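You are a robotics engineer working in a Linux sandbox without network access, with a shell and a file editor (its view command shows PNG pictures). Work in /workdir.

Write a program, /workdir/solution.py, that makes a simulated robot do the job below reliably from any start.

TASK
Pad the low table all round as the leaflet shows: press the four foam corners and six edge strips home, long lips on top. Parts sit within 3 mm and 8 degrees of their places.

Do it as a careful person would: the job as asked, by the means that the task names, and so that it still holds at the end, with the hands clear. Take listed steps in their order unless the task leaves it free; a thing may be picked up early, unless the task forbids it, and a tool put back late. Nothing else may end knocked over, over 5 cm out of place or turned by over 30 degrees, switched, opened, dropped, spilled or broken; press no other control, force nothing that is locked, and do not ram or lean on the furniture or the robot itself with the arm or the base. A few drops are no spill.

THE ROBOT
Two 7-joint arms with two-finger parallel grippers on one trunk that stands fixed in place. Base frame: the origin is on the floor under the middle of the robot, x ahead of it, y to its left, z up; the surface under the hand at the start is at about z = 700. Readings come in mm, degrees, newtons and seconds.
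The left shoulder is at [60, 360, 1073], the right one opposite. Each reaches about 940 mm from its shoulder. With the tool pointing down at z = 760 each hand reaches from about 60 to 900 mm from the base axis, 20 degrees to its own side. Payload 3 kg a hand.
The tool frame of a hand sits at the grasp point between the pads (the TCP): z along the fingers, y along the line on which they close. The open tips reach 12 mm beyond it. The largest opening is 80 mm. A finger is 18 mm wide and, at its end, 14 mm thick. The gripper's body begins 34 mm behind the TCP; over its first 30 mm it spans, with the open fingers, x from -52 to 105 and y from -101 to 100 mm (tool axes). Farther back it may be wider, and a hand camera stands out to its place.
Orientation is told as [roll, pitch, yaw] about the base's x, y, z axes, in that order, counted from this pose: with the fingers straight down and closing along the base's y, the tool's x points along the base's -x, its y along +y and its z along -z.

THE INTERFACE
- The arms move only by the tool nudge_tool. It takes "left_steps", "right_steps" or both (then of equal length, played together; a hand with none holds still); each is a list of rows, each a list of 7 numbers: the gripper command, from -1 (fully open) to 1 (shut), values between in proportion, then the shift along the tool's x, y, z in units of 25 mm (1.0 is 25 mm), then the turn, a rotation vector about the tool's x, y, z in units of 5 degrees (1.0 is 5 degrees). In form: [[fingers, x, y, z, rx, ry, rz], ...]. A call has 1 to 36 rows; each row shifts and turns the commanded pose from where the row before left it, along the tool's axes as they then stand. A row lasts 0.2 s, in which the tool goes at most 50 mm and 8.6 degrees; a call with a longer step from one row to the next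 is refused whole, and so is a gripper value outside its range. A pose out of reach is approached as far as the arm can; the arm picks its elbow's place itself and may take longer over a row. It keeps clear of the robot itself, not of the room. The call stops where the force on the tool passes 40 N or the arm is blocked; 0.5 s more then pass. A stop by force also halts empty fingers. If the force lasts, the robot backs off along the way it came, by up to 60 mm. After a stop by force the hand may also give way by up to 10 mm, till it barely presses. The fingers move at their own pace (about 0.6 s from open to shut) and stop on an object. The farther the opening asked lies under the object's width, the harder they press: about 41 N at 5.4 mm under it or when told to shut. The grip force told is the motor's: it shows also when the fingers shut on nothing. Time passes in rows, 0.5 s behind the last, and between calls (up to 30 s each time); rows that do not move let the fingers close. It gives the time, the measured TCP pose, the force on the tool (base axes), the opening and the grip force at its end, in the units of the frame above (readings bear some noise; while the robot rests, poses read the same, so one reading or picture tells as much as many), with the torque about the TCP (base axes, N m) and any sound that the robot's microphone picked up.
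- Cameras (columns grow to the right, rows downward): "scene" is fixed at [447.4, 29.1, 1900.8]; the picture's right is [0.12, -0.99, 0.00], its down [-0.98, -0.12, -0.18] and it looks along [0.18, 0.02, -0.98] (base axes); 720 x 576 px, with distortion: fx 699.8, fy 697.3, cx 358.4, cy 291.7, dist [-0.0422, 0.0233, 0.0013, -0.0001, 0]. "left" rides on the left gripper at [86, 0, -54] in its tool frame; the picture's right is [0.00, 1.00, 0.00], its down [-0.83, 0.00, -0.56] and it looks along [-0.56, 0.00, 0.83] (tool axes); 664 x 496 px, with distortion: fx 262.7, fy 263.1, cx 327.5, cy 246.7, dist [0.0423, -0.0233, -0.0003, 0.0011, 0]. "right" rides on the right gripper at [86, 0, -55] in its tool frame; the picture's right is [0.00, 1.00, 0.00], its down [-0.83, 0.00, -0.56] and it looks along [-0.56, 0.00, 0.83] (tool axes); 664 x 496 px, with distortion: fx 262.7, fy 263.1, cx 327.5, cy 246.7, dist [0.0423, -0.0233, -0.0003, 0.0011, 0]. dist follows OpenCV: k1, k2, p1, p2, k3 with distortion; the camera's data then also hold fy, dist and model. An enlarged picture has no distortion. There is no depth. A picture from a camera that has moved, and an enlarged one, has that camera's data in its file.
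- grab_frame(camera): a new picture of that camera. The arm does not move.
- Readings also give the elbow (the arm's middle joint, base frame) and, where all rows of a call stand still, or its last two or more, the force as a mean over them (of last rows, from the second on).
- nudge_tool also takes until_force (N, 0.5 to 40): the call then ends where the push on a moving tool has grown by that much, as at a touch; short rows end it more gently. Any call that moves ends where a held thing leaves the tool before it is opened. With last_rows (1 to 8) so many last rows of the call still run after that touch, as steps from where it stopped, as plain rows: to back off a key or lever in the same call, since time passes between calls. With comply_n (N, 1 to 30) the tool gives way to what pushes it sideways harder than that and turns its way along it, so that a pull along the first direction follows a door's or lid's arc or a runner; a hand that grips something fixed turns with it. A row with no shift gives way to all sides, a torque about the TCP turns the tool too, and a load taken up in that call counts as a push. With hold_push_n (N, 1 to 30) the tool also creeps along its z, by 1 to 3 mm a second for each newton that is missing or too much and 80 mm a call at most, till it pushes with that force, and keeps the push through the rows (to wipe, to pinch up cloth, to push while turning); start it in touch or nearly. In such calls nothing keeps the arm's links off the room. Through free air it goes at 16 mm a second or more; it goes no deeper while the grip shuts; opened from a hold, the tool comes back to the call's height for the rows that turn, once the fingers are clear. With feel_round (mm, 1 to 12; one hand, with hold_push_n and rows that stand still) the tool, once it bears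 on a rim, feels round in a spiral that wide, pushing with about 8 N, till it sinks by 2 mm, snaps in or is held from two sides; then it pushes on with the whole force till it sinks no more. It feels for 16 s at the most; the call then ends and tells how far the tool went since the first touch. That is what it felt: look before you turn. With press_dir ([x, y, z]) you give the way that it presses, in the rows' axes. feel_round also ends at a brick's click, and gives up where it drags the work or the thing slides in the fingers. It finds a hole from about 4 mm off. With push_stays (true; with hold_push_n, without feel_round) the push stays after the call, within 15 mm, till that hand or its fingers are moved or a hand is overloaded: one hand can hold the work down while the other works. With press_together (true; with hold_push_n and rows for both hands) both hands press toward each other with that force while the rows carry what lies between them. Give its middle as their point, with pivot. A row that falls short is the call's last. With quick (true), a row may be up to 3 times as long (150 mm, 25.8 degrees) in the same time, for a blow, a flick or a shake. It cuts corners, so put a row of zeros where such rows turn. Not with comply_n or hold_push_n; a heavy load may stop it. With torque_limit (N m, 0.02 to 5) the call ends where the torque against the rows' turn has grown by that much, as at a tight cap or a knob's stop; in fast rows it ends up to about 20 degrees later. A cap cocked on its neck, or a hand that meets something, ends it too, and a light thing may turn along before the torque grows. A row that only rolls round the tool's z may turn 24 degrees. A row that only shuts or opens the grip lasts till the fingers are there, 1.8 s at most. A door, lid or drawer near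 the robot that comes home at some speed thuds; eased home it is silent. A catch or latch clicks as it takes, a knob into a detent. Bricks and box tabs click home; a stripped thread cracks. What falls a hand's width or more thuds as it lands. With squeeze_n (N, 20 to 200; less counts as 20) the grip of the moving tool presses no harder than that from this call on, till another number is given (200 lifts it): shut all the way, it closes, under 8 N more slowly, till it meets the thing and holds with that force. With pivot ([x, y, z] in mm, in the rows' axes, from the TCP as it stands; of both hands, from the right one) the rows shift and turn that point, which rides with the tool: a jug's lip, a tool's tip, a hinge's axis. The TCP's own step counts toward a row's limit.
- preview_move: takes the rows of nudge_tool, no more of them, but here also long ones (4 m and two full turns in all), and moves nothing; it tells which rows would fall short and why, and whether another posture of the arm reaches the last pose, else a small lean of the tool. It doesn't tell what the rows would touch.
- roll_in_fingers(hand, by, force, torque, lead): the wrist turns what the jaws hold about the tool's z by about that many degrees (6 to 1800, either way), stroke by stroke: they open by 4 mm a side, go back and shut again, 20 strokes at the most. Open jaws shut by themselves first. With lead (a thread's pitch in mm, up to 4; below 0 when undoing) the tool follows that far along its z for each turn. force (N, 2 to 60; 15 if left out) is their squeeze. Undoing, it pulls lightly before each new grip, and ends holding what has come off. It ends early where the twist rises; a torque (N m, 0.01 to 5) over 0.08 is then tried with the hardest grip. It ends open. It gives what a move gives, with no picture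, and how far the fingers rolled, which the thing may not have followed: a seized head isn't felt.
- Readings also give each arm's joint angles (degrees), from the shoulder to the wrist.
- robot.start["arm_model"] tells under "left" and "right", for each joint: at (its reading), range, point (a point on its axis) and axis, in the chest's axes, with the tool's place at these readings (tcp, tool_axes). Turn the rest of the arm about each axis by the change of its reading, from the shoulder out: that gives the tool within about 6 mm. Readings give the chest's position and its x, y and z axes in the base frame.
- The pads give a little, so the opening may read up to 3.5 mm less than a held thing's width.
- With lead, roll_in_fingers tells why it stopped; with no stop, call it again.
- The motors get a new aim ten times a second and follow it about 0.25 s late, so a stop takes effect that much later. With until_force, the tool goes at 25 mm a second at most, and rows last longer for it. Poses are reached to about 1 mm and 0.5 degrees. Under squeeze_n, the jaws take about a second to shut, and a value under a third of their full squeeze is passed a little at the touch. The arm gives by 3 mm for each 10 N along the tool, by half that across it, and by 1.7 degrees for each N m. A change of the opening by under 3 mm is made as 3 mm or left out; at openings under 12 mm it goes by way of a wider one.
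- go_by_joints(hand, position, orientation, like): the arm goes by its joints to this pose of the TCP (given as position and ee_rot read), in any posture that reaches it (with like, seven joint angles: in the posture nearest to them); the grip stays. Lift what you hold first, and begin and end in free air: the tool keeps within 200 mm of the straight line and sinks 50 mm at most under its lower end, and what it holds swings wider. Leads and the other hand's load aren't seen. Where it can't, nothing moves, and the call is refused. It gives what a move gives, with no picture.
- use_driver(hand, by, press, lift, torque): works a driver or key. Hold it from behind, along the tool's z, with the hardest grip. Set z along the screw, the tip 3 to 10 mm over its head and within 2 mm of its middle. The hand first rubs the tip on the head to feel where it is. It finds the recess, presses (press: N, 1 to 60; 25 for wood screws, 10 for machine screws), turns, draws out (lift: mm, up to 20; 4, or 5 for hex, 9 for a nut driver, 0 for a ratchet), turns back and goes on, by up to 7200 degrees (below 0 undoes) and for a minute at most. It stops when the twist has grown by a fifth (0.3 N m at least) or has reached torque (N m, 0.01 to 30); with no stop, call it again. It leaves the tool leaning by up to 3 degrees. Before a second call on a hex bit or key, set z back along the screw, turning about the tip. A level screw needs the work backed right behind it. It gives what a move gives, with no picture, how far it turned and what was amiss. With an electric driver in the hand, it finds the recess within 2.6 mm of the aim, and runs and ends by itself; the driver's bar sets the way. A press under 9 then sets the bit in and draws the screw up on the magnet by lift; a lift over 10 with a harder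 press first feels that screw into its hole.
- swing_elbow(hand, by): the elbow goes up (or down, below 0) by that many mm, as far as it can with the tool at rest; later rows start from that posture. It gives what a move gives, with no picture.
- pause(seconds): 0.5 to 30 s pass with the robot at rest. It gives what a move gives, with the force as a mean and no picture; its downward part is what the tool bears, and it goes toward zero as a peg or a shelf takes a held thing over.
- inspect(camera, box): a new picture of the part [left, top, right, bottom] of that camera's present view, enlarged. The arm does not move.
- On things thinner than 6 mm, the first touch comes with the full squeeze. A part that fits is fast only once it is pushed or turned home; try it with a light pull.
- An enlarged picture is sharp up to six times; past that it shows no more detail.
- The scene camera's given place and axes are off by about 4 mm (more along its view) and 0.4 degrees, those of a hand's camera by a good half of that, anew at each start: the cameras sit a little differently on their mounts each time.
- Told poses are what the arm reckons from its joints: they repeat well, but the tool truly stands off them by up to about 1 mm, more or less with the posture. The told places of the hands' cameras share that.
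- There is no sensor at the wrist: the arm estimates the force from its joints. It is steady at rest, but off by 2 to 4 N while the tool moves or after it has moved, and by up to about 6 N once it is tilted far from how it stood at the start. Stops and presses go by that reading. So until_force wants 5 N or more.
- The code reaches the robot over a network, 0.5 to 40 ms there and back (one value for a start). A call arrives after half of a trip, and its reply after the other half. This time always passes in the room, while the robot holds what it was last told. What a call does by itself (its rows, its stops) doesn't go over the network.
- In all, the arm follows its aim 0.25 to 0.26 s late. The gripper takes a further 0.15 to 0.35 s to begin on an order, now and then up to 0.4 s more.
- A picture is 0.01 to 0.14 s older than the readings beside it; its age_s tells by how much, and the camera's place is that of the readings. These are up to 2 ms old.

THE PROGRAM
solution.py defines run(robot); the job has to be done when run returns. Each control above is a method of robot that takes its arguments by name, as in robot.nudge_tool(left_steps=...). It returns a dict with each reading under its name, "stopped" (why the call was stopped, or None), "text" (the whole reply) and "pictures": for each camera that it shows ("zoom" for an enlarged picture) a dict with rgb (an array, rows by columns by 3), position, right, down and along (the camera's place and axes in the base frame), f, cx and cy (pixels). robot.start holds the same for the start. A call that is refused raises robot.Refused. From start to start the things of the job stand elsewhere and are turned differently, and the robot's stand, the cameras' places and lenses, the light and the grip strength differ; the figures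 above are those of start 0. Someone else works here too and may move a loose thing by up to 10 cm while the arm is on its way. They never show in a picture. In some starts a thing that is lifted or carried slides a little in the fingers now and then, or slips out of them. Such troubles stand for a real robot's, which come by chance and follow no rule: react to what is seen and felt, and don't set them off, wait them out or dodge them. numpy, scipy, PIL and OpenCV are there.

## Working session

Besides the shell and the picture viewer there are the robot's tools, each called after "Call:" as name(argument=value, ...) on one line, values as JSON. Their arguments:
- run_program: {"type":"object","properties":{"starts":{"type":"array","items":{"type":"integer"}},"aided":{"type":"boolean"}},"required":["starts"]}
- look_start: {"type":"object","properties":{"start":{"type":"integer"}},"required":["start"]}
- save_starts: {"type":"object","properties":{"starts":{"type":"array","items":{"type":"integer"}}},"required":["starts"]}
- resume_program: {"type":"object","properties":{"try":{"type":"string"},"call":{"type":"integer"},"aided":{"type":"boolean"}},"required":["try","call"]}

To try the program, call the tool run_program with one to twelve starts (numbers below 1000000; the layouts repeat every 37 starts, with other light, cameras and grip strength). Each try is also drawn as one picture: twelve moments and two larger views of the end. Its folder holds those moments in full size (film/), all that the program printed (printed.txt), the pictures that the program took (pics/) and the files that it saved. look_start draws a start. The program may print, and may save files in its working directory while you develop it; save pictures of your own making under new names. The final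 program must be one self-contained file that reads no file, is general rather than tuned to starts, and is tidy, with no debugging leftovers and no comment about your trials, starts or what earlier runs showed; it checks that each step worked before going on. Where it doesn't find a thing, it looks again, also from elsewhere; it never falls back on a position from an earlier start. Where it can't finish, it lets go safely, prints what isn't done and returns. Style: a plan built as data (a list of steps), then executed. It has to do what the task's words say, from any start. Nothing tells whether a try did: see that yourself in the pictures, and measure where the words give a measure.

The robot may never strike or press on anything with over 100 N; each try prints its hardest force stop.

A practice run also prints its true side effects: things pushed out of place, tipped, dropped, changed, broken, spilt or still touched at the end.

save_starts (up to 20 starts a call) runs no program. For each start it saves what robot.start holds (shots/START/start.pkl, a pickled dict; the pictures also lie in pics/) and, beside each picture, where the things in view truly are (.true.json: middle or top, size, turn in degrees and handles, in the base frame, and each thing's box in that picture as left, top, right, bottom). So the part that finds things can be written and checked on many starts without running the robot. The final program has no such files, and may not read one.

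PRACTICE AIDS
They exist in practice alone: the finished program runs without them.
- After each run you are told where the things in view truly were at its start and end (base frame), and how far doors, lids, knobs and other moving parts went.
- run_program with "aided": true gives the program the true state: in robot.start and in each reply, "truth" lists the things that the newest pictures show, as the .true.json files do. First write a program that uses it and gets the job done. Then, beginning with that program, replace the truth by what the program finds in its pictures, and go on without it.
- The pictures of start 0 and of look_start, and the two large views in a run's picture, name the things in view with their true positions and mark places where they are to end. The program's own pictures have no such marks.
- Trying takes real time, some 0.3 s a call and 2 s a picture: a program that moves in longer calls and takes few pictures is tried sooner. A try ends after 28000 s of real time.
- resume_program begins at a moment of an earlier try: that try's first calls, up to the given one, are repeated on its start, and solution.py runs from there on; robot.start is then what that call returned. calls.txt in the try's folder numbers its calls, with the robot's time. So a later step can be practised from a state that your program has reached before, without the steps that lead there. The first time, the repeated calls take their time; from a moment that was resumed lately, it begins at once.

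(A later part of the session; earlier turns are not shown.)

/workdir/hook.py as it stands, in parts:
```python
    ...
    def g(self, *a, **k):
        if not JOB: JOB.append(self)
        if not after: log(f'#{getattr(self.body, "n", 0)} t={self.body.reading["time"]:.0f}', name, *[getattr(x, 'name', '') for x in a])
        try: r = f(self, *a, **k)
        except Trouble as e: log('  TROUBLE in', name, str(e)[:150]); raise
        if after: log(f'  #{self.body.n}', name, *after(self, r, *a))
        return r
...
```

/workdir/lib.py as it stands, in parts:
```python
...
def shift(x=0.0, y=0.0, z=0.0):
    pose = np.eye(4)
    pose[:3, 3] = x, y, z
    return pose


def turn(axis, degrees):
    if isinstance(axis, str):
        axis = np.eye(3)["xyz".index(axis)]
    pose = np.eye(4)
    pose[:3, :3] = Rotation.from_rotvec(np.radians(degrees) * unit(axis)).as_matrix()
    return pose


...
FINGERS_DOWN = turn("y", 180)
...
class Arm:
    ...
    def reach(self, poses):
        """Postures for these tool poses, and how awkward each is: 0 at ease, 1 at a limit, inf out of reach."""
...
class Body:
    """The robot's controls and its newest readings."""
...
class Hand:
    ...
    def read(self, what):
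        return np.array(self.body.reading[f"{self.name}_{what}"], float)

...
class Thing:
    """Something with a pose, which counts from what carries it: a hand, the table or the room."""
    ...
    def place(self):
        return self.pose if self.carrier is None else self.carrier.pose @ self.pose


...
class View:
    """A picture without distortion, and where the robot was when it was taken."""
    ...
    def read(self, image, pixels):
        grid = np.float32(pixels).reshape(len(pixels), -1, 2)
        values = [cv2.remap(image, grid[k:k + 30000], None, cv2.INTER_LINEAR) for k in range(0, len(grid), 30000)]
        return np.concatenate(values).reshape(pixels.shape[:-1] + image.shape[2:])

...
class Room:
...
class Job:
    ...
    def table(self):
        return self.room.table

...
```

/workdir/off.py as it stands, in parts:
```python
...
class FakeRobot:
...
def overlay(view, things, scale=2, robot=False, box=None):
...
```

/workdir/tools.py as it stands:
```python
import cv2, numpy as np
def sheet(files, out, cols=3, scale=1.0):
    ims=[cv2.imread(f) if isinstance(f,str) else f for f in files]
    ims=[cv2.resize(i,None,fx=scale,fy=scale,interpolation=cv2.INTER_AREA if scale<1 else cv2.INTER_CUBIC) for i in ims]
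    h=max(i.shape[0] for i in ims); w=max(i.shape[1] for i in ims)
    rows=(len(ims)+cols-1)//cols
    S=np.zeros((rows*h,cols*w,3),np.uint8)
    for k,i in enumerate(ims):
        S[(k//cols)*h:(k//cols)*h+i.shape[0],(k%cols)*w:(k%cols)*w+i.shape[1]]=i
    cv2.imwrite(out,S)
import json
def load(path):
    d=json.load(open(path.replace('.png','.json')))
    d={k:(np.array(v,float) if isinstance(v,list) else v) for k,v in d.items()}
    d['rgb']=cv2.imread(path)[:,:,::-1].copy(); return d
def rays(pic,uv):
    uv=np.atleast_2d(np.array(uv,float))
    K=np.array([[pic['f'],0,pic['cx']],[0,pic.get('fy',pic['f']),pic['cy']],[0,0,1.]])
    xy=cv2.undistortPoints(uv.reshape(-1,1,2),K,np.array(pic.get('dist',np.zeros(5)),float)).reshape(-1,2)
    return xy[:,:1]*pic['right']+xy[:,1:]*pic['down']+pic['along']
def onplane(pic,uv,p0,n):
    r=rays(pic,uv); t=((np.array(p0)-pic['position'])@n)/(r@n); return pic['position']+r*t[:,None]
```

```bash
cd /workdir && cat >> off.py <<'E'
class Rec:
    """rebuilds the room at the looks of a run"""
    def __init__(s, run):
        s.run=run; s.R={r['n']:r for r in pickle.load(open(f'{run}/rec.pkl','rb'))}
        s.b=Body(FakeRobot(next(iter(s.R.values()))['reading'])); s.room=Room(s.b); s.H={h.name:h for h in s.b.hands}
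    def view(s,n):
        r=s.R[n]; s.b.reading=r['reading']; h=s.H[r['hand']]
        for k,(p,c) in r['cams'].items(): s.room.cameras[s.H[k]].pose,s.room.cameras[s.H[k]].cast=p,c
        v=View(load(f'{s.run}/pics/{n:03d}_{h.name}.png'),s.room.cameras[h],s.b.hands,h); v.n=n; return v
    def at(s,n):
        v=s.view(n); T=s.R[n]['things']; room=s.room
        room.table=Thing('table',T[0][1]) if T else None
        room.guards=[Thing(k,p,{'table':room.table,**s.H}.get(c),w) for k,p,c,w in T[2:]]
        return v
    def guard(s,p): return min(s.room.guards,key=lambda g:np.linalg.norm(g.place[:len(p),3]-p))
    def held(s): return [g for g in s.room.guards if isinstance(g.carrier,Hand)][0]
def pinkish(v): return np.uint8(np.dstack([v.colours['pink']*0,v.colours['yellow'],v.colours['pink']])*255)
E
cat > t15.py <<'E'
from off import *
r=Rec('runs/019_start22'); ims=[]
for n in (12,25,72):
    v=r.at(n); ims+=[overlay(v,r.room.things,1,True),pinkish(v)]; print(v.camera.cast*100)
sheet(ims,'pics/a.png',2,1)
r=Rec('runs/019_start36'); v=r.at(32); h=r.H['right']; print(r.room.table.pose[:3,3])
pose = turn("z", -45 * h.arm.side) @ turn("y", 28) @ FINGERS_DOWN
goal=shift(*r.room.table.pose[:3, 3]) @ pose @ shift(68, 0, -43); J,c=h.arm.reach(goal); print(np.degrees(J),c,goal[:3,3])
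E
python3 t15.py
```

```text
Traceback (most recent call last):
  File "/workdir/t15.py", line 4, in <module>
    v=r.at(n); ims+=[overlay(v,r.room.things,1,True),pinkish(v)]; print(v.camera.cast*100)
  File "/workdir/off.py", line 54, in at
    v=s.view(n); T=s.R[n]['things']; room=s.room
  File "/workdir/off.py", line 52, in view
    v=View(load(f'{s.run}/pics/{n:03d}_{h.name}.png'),s.room.cameras[h],s.b.hands,h); v.n=n; return v
           ~~~~^^^^^^^^^^^^^^^^^^^^^^^^^^^^^^^^^^^^^^
  File "/workdir/tools.py", line 13, in load
    d=json.load(open(path.replace('.png','.json')))
                ~~~~^^^^^^^^^^^^^^^^^^^^^^^^^^^^^^
FileNotFoundError: [Errno 2] No such file or directory: 'runs/019_start22/pics/012_right.json'
```

View /workdir/pics/a.png

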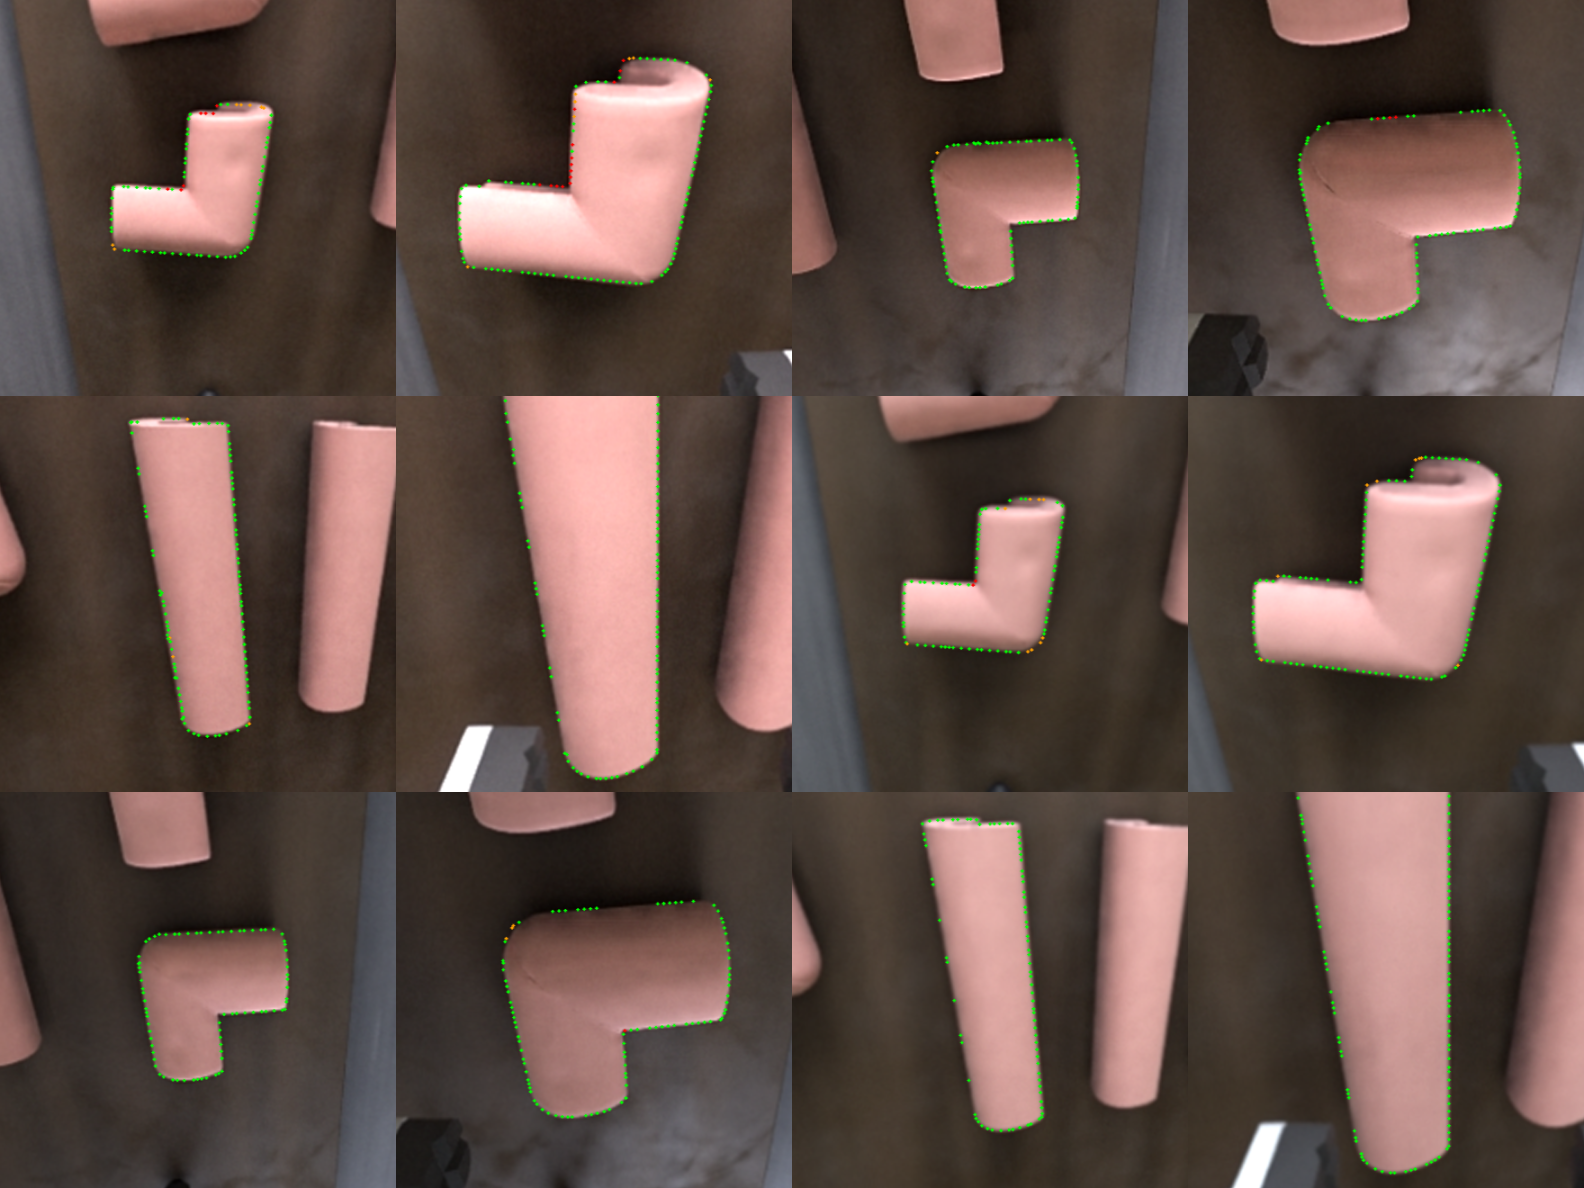

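```bash
cd /workdir && ls runs/019_start22/pics | grep png | tr '\n' ' '; python3 -c "
import pickle; print([r['n'] for r in pickle.load(open('runs/019_start22/rec.pkl','rb'))])"; head -14 runs/019_start22/calls.txt
```

```text
000_left.png 000_right.png 000_scene.png 003_left.png 004_right.png 007_left.png 011_right.png 015_right.png 017_left.png 030_right.png 036_left.png 037_right.png 040_right.png 042_left.png 054_right.png 060_left.png 061_right.png 064_right.png 066_left.png 077_right.png 089_right.png 094_left.png 095_right.png 098_right.png 100_left.png 112_right.png [3, 4, 6, 9, 12, 14, 25, 29, 30, 32, 34, 44, 48, 49, 51, 53, 62, 72, 76, 77, 79, 81, 91]
1 2.5 s nudge_tool
2 4.4 s nudge_tool
3 4.5 s grab_frame
4 4.5 s grab_frame
5 8.4 s nudge_tool
6 8.4 s grab_frame
7 12.0 s nudge_tool
8 15.5 s nudge_tool
9 15.5 s grab_frame
10 19.7 s nudge_tool
11 30.4 s nudge_tool
12 30.4 s grab_frame
13 34.8 s nudge_tool
14 34.8 s grab_frame
```

```bash
cd /workdir && python3 - <<'E'
s=open('off.py').read()
s=s.replace("s.H={h.name:h for h in s.b.hands}\n","s.H={h.name:h for h in s.b.hands}\n        s.F=dict(zip(s.R,sorted([f for f in glob.glob(f'{run}/pics/*.png') if 'zoom' not in f and not f.split('/')[-1].startswith('000')],key=lambda f:int(f.split('/')[-1].split('_')[0]))))\n")
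s=s.replace("load(f'{s.run}/pics/{n:03d}_{h.name}.png')","load(s.F[n])")
open('off.py','w').write(s)
E
python3 t15.py
```

```text
[ 0.5 -3.5]
[ 0.5 -3.5]
[ 0.5 -3.5]
[709.7  81.6 856.6]
[[ 35.8  63.2  -1.7  38.6  -3.3 105.2 -10.6]] [inf] [681.5  53.4 926.5]
```

View /workdir/pics/a.png

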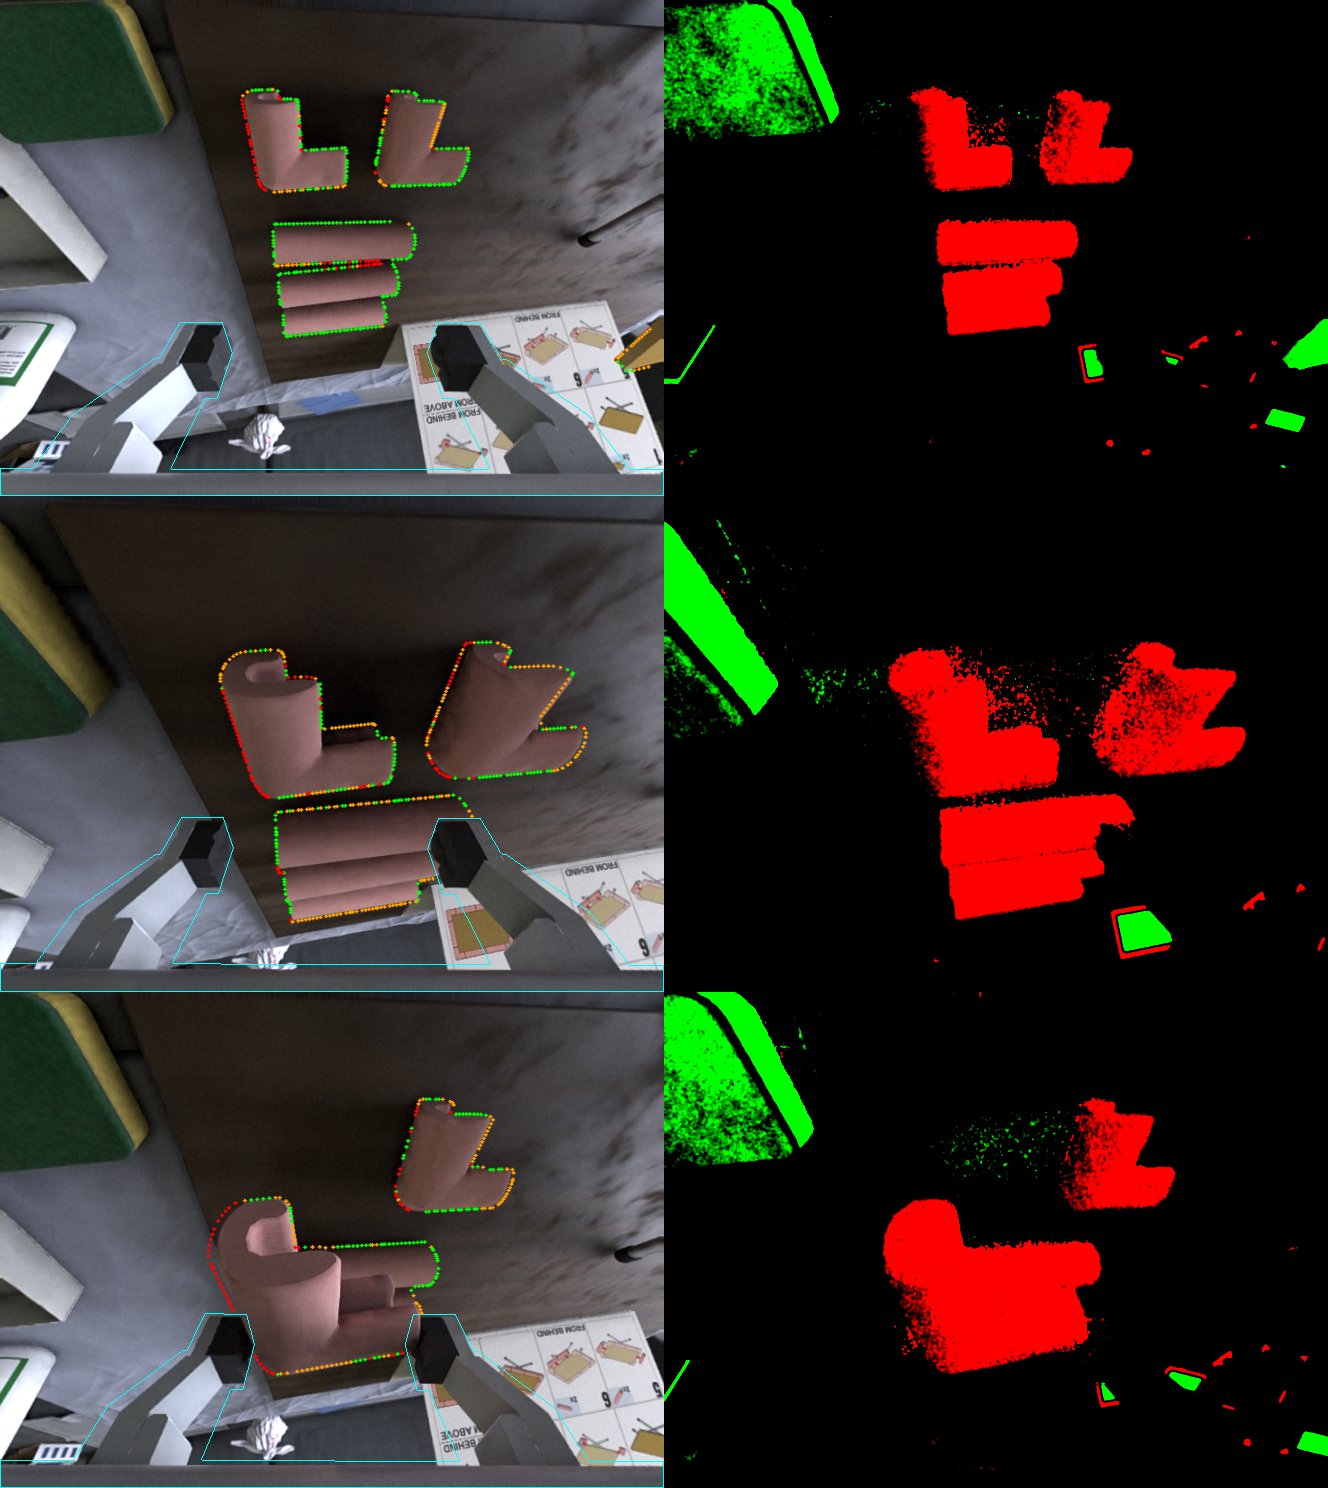

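```bash
cd /workdir; ls; wc -l src/*.py hook.py off.py dev.py tools.py; cat mk.sh last.sh; cat src/a_geometry.py src/b_arms.py src/c_body.py
```

```text
base.py
body.py
dev.py
hook.py
last.sh
lib.py
mk.sh
off.py
pics
runs
shots
show.sh
solution.py
src
start0
t1.py
t10.py
t11.py
t12.py
t13.py
t14.py
t15.py
t2.py
t3.py
t4.py
t5.py
t6.py
t7.py
t8.py
t9.py
tools.py
   78 src/a_geometry.py
  137 src/b_arms.py
  108 src/c_body.py
  109 src/d_things.py
  227 src/e_sight.py
   41 src/ee_search.py
   91 src/f_routes.py
   68 src/g_grips.py
  134 src/h_choices.py
   79 src/i_room.py
  331 src/j_job.py
   64 hook.py
   61 off.py
   79 dev.py
   22 tools.py
 1629 total
#!/bin/bash
# usage: mk.sh [extra files]  -> lib.py from src, solution.py = lib + extras
cd /workdir; cat src/*.py > lib.py; cat lib.py "$@" > solution.py; python3 -c "import ast;ast.parse(open('solution.py').read())"
#!/bin/bash
# prints the logs of the last run_program call
N=$(ls -d /workdir/runs/* | tail -1 | sed 's/.*\///;s/_.*//')
for d in /workdir/runs/${N}_*; do echo "== $(basename $d)"; cut -c1-${W:-260} $d/log.txt | tail -${1:-60}; done
"""Pads a low table with four foam corners and six foam edge strips.

Lengths are in mm, angles in degrees, forces in N; poses are 4 x 4 matrices.
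A guard's frame has its origin in the middle of its bounding box, x towards
the mouth of its slot and z towards its long lip.  The table's frame lies in
the middle of its top, x along the long sides and z up.
"""
import itertools
from dataclasses import dataclass, field

import cv2
import numpy as np
from scipy.optimize import least_squares, linear_sum_assignment
from scipy.spatial import ConvexHull
from scipy.spatial.distance import cdist
from scipy.spatial.transform import Rotation

UP = np.array([0.0, 0.0, 1.0])


# ---------------------------------------------------------------- poses

def shift(x=0.0, y=0.0, z=0.0):
    pose = np.eye(4)
    pose[:3, 3] = x, y, z
    return pose


def turn(axis, degrees):
    if isinstance(axis, str):
        axis = np.eye(3)["xyz".index(axis)]
    pose = np.eye(4)
    pose[:3, :3] = Rotation.from_rotvec(np.radians(degrees) * unit(axis)).as_matrix()
    return pose


def twist(step):
    """The pose of a shift (mm) followed by a rotation vector (radians)."""
    pose = shift(*step[:3])
    pose[:3, :3] = Rotation.from_rotvec(step[3:6]).as_matrix()
    return pose


def untwist(pose):
    return np.r_[pose[:3, 3], Rotation.from_matrix(pose[:3, :3]).as_rotvec()]


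def inverse(pose):
    back = np.eye(4)
    back[:3, :3] = pose[:3, :3].T
    back[:3, 3] = -pose[:3, :3].T @ pose[:3, 3]
    return back


def apply(pose, points):
    return np.asarray(points, float) @ pose[:3, :3].T + pose[:3, 3]


def unit(vector):
    vector = np.asarray(vector, float)
    return vector / np.maximum(np.linalg.norm(vector, axis=-1, keepdims=True), 1e-9)


def gap(a, b):
    """How far two poses lie apart, in mm and in degrees."""
    step = untwist(inverse(a) @ b)
    return np.linalg.norm(step[:3]), np.degrees(np.linalg.norm(step[3:]))


def heading(vector):
    return np.degrees(np.arctan2(vector[1], vector[0]))


def wrap(degrees):
    return (degrees + 180.0) % 360.0 - 180.0


FINGERS_DOWN = turn("y", 180)


# ---------------------------------------------------------------- the arms and what they may hit

FINGERTIP = 12.0


def box_points(low, high, spacing):
    """Points spread over the faces of a box."""
    axes = [np.linspace(a, b, int(np.ceil((b - a) / spacing)) + 1) for a, b in zip(low, high)]
    grid = np.array(list(itertools.product(*axes)))
    return grid[(np.isclose(grid, low) | np.isclose(grid, high)).any(axis=1)]


def beads(start, end, radius):
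    """Spheres (x, y, z, radius) along a line."""
    count = int(np.ceil(np.linalg.norm(np.subtract(end, start)) / (0.7 * radius))) + 1
    return np.c_[np.linspace(start, end, count), np.full(count, radius)]


def hand_shell():
    """Points on the gripper's body and on its camera, in the tool frame."""
    return np.vstack([box_points((-14, -102, -60), (14, 102, -34), 15),
                      box_points((-31, -102, -100), (31, 102, -60), 21),
                      box_points((-52, -16, -100), (-31, 16, -50), 17),
                      box_points((68, -16, -76), (105, 16, -34), 15),
                      box_points((31, -10, -115), (70, 10, -65), 20)])


def finger_shell(opening):
    """Points on both fingers, in the tool frame."""
    half = opening / 2
    finger = np.vstack([box_points((-9, half, -6), (9, half + 14, FINGERTIP), 9),
                        box_points((-10, half + 8, -34), (10, half + 26, -20), 10)])
    return np.vstack([finger, finger * (1, -1, 1)])


HAND_SHELL = hand_shell()
HAND_BEADS = np.vstack([beads((0, -76, -67), (0, 76, -67), 40), beads((-30, 0, -75), (-30, 0, -76), 30),
                        beads((86, 0, -54), (45, 0, -100), 27), beads((0, -18, -12), (0, 18, -12), 28),
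                        beads((0, 0, -125), (0, 0, -255), 52)])


class Arm:
    """Kinematics and a bead model of one arm; the methods take many postures at once."""

    def __init__(self, start, name):
        model = start["arm_model"][name]
        chest = shift(*start["chest position"])
        chest[:3, :3] = np.array(start["chest axes"]).T
        self.side = 1 if name == "left" else -1
        self.zero = np.radians(model["at"])
        self.low, self.high = np.radians(model["range"]).T
        self.points = apply(chest, model["point"])
        self.axes = unit(np.array(model["axis"]) @ chest[:3, :3].T)
        self.tool = shift(*model["tcp"])
        self.tool[:3, :3] = Rotation.from_matrix(np.array(model["tool_axes"]).T).as_matrix()
        self.tool = chest @ self.tool
        self.links, self.beads = self.make_beads()

    def make_beads(self):
        shoulder, _, upper, elbow, wrist, _, _ = self.points
        forearm = unit(self.axes[4] * np.sign(self.axes[4] @ (wrist - elbow)))
        inward = -self.side * self.axes[5]
        flange = apply(self.tool, (0, 0, -207))
        grip = turn("z", 45 * self.side)
        handle = beads(apply(grip, (40, 0, -125)), apply(grip, (75, 0, -125)), 30)
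        hand = np.vstack([HAND_BEADS, handle])
        groups = [(2, beads(shoulder, upper, 68)),
                  (3, beads(elbow - 50 * self.axes[3], elbow + 50 * self.axes[3], 66)),
                  (4, beads(wrist - 340 * forearm, wrist - 210 * forearm, 62)),
                  (4, beads(wrist - 190 * forearm + 45 * inward, wrist - 60 * forearm + 88 * inward, 40)),
                  (4, beads(wrist + 75 * inward, wrist + 10 * inward, 56)),
                  (5, beads(wrist, flange, 56)),
                  (6, np.c_[apply(self.tool, hand[:, :3]), hand[:, 3]])]
        return np.concatenate([[link] * len(group) for link, group in groups]), np.vstack([g for _, g in groups])

    def frames(self, joints):
        """How each link has moved from the model's posture."""
        turned = np.atleast_2d(joints) - self.zero
        steps = np.zeros(turned.shape + (4, 4))
        rotations = Rotation.from_rotvec((turned[..., None] * self.axes).reshape(-1, 3)).as_matrix()
        steps[..., :3, :3] = rotations.reshape(turned.shape + (3, 3))
        steps[..., :3, 3] = self.points - np.einsum("njab,jb->nja", steps[..., :3, :3], self.points)
        steps[..., 3, 3] = 1
        for joint in range(1, 7):
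            steps[:, joint] = steps[:, joint - 1] @ steps[:, joint]
        return steps

    def spheres(self, joints):
        frames = self.frames(joints)[:, self.links]
        return np.einsum("nbij,bj->nbi", frames[..., :3, :3], self.beads[:, :3]) + frames[..., :3, 3]

    def solve(self, poses, joints, rounds=25):
        """Postures near the given ones for these tool poses, and whether they get there."""
        poses = np.asarray(poses).reshape(-1, 4, 4)
        joints = np.array(np.broadcast_to(joints, (len(poses), 7)))
        for _ in range(rounds):
            frames = self.frames(joints)
            tools = frames[:, 6] @ self.tool
            spin = Rotation.from_matrix(poses[:, :3, :3] @ tools[:, :3, :3].transpose(0, 2, 1)).as_rotvec()
            error = np.c_[(poses[:, :3, 3] - tools[:, :3, 3]) / 300, spin]
            axes = np.einsum("njab,jb->nja", frames[..., :3, :3], self.axes)
            points = np.einsum("njab,jb->nja", frames[..., :3, :3], self.points) + frames[..., :3, 3]
            columns = np.concatenate([np.cross(axes, tools[:, None, :3, 3] - points) / 300, axes], axis=2)
            jacobian = columns.transpose(0, 2, 1)
            back = columns @ np.linalg.inv(jacobian @ columns + 1e-3 * np.eye(6))
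            pull = 0.2 * self.comfort(joints)
            step = pull + np.einsum("nij,nj->ni", back, error - np.einsum("nij,nj->ni", jacobian, pull))
            step /= np.maximum(1, np.abs(step).max(axis=1, keepdims=True) / 0.4)
            joints = np.clip(joints + step, self.low, self.high)
        return joints, np.linalg.norm(error, axis=1) < 0.008

    def reach(self, poses):
        """Postures for these tool poses, and how awkward each is: 0 at ease, 1 at a limit, inf out of reach."""
        poses = np.asarray(poses).reshape(-1, 4, 4)
        joints = np.tile(np.radians([0, 30, 0, 105, 0, 45, -45.0]), (len(poses), 1))
        way = poses[:, :3, 3] - self.points[0]
        joints[:, 0] = np.arctan2(way[:, 1], way[:, 0]) * self.axes[0, 2]
        frames = self.frames(joints)[:, 6]
        spin = poses[:, :3, :3] @ (frames @ self.tool)[:, :3, :3].transpose(0, 2, 1)
        joints[:, 6] += np.einsum("ni,ni->n", Rotation.from_matrix(spin).as_rotvec(), frames[:, :3, :3] @ self.axes[6])
        joints, there = self.solve(poses, np.clip(joints, self.low, self.high))
        stretch = (80 - np.degrees(joints[:, 3])) / 42
        strain = np.maximum.reduce([stretch, (35 - self.slack(joints)) / 27, np.zeros(len(poses))]) ** 2
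        return joints, np.where(there & (strain <= 1), strain, np.inf)

    def comfort(self, joints):
        """The way in which the arm would like its joints to go: elbow up, away from the stops."""
        margin = np.radians(15)
        pull = np.maximum(self.low + margin - joints, 0) - np.maximum(joints - self.high + margin, 0)
        pull[:, 2] -= joints[:, 2]
        return 2 * pull

    def slack(self, joints):
        """The least room that any joint has left, in degrees."""
        return np.degrees(np.minimum(joints - self.low, self.high - joints).min(axis=-1))


# ---------------------------------------------------------------- moving

class Trouble(Exception):
    """A step has not gone as planned."""


def between(a, b, share):
    """The pose that lies this share of the straight way from a to b."""
    return a @ twist(share * untwist(inverse(a) @ b))


def divide(poses, step, degrees):
    """The way through the poses, after the first one, cut into short pieces."""
    way = []
    for a, b in zip(poses, poses[1:]):
        length, angle = gap(a, b)
        count = int(max(1, np.ceil(length / step), np.ceil(angle / degrees)))
        way += [between(a, b, (k + 1) / count) for k in range(count)]
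    return way


def raised(pose, by):
    return shift(z=by) @ pose


class Body:
    """The robot's controls and its newest readings."""

    def __init__(self, robot):
        self.robot = robot
        self.reading = robot.start
        self.sounds = []
        self.hands = [Hand(self, "left"), Hand(self, "right")]

    def call(self, control, **arguments):
        try:
            self.reading = {**self.reading, **getattr(self.robot, control)(**arguments)}
        except self.robot.Refused as refusal:
            raise Trouble(f"{control} was refused: {refusal}") from refusal
        self.sounds += [line for line in self.reading["text"].splitlines() if line.startswith("heard")]
        return self.reading

    def play(self, ways, **options):
        """Takes the hands along equally long ways; tells whether they got to the end."""
        rows = {f"{hand.name}_steps": hand.rows(way) for hand, way in ways.items()}
        for first in range(0, max(map(len, rows.values())), 36):
            piece = {name: steps[first:first + 36] for name, steps in rows.items()}
            if self.call("nudge_tool", **piece, **options)["stopped"]:
                return False
        return True

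    def wait(self, seconds):
        self.call("pause", seconds=seconds)

    def other(self, hand):
        return self.hands[hand is self.hands[0]]


class Hand:
    def __init__(self, body, name):
        self.body, self.name = body, name
        self.arm = Arm(body.reading, name)
        self.asked = float(np.clip(self.opening, 0, 80))

    def read(self, what):
        return np.array(self.body.reading[f"{self.name}_{what}"], float)

    @property
    def pose(self):
        pose = shift(*self.read("position"))
        pose[:3, :3] = Rotation.from_euler("xyz", self.read("ee_rot"), degrees=True).as_matrix()
        return pose @ FINGERS_DOWN

    @property
    def joints(self):
        return np.radians(self.read("joint angles"))

    @property
    def force(self):
        return self.read("ft_force")

    @property
    def opening(self):
        return float(self.read("opening"))

    def rows(self, way):
        steps = [untwist(inverse(a) @ b) for a, b in zip([self.pose] + way, way)]
        return [[1 - self.asked / 40, *map(float, s[:3] / 25), *map(float, np.degrees(s[3:]) / 5)] for s in steps]

    def go(self, *poses, step=30, degrees=8, **options):
        return self.body.play({self: divide([self.pose, *poses], step, degrees)}, **options)

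    def settle(self, pose, within=0.4, **options):
        """Takes out the last millimetre that the arm's joints leave."""
        for _ in range(4):
            length, angle = gap(self.pose, pose)
            if length < within and angle < 0.4:
                break
            self.go(between(self.pose, pose, 0.8), **options)

    def stay(self, rows=1, **options):
        return self.body.play({self: [self.pose] * rows}, **options)

    def open_to(self, width, **options):
        self.asked = float(np.clip(width, 0, 80))
        self.stay(**options)
```

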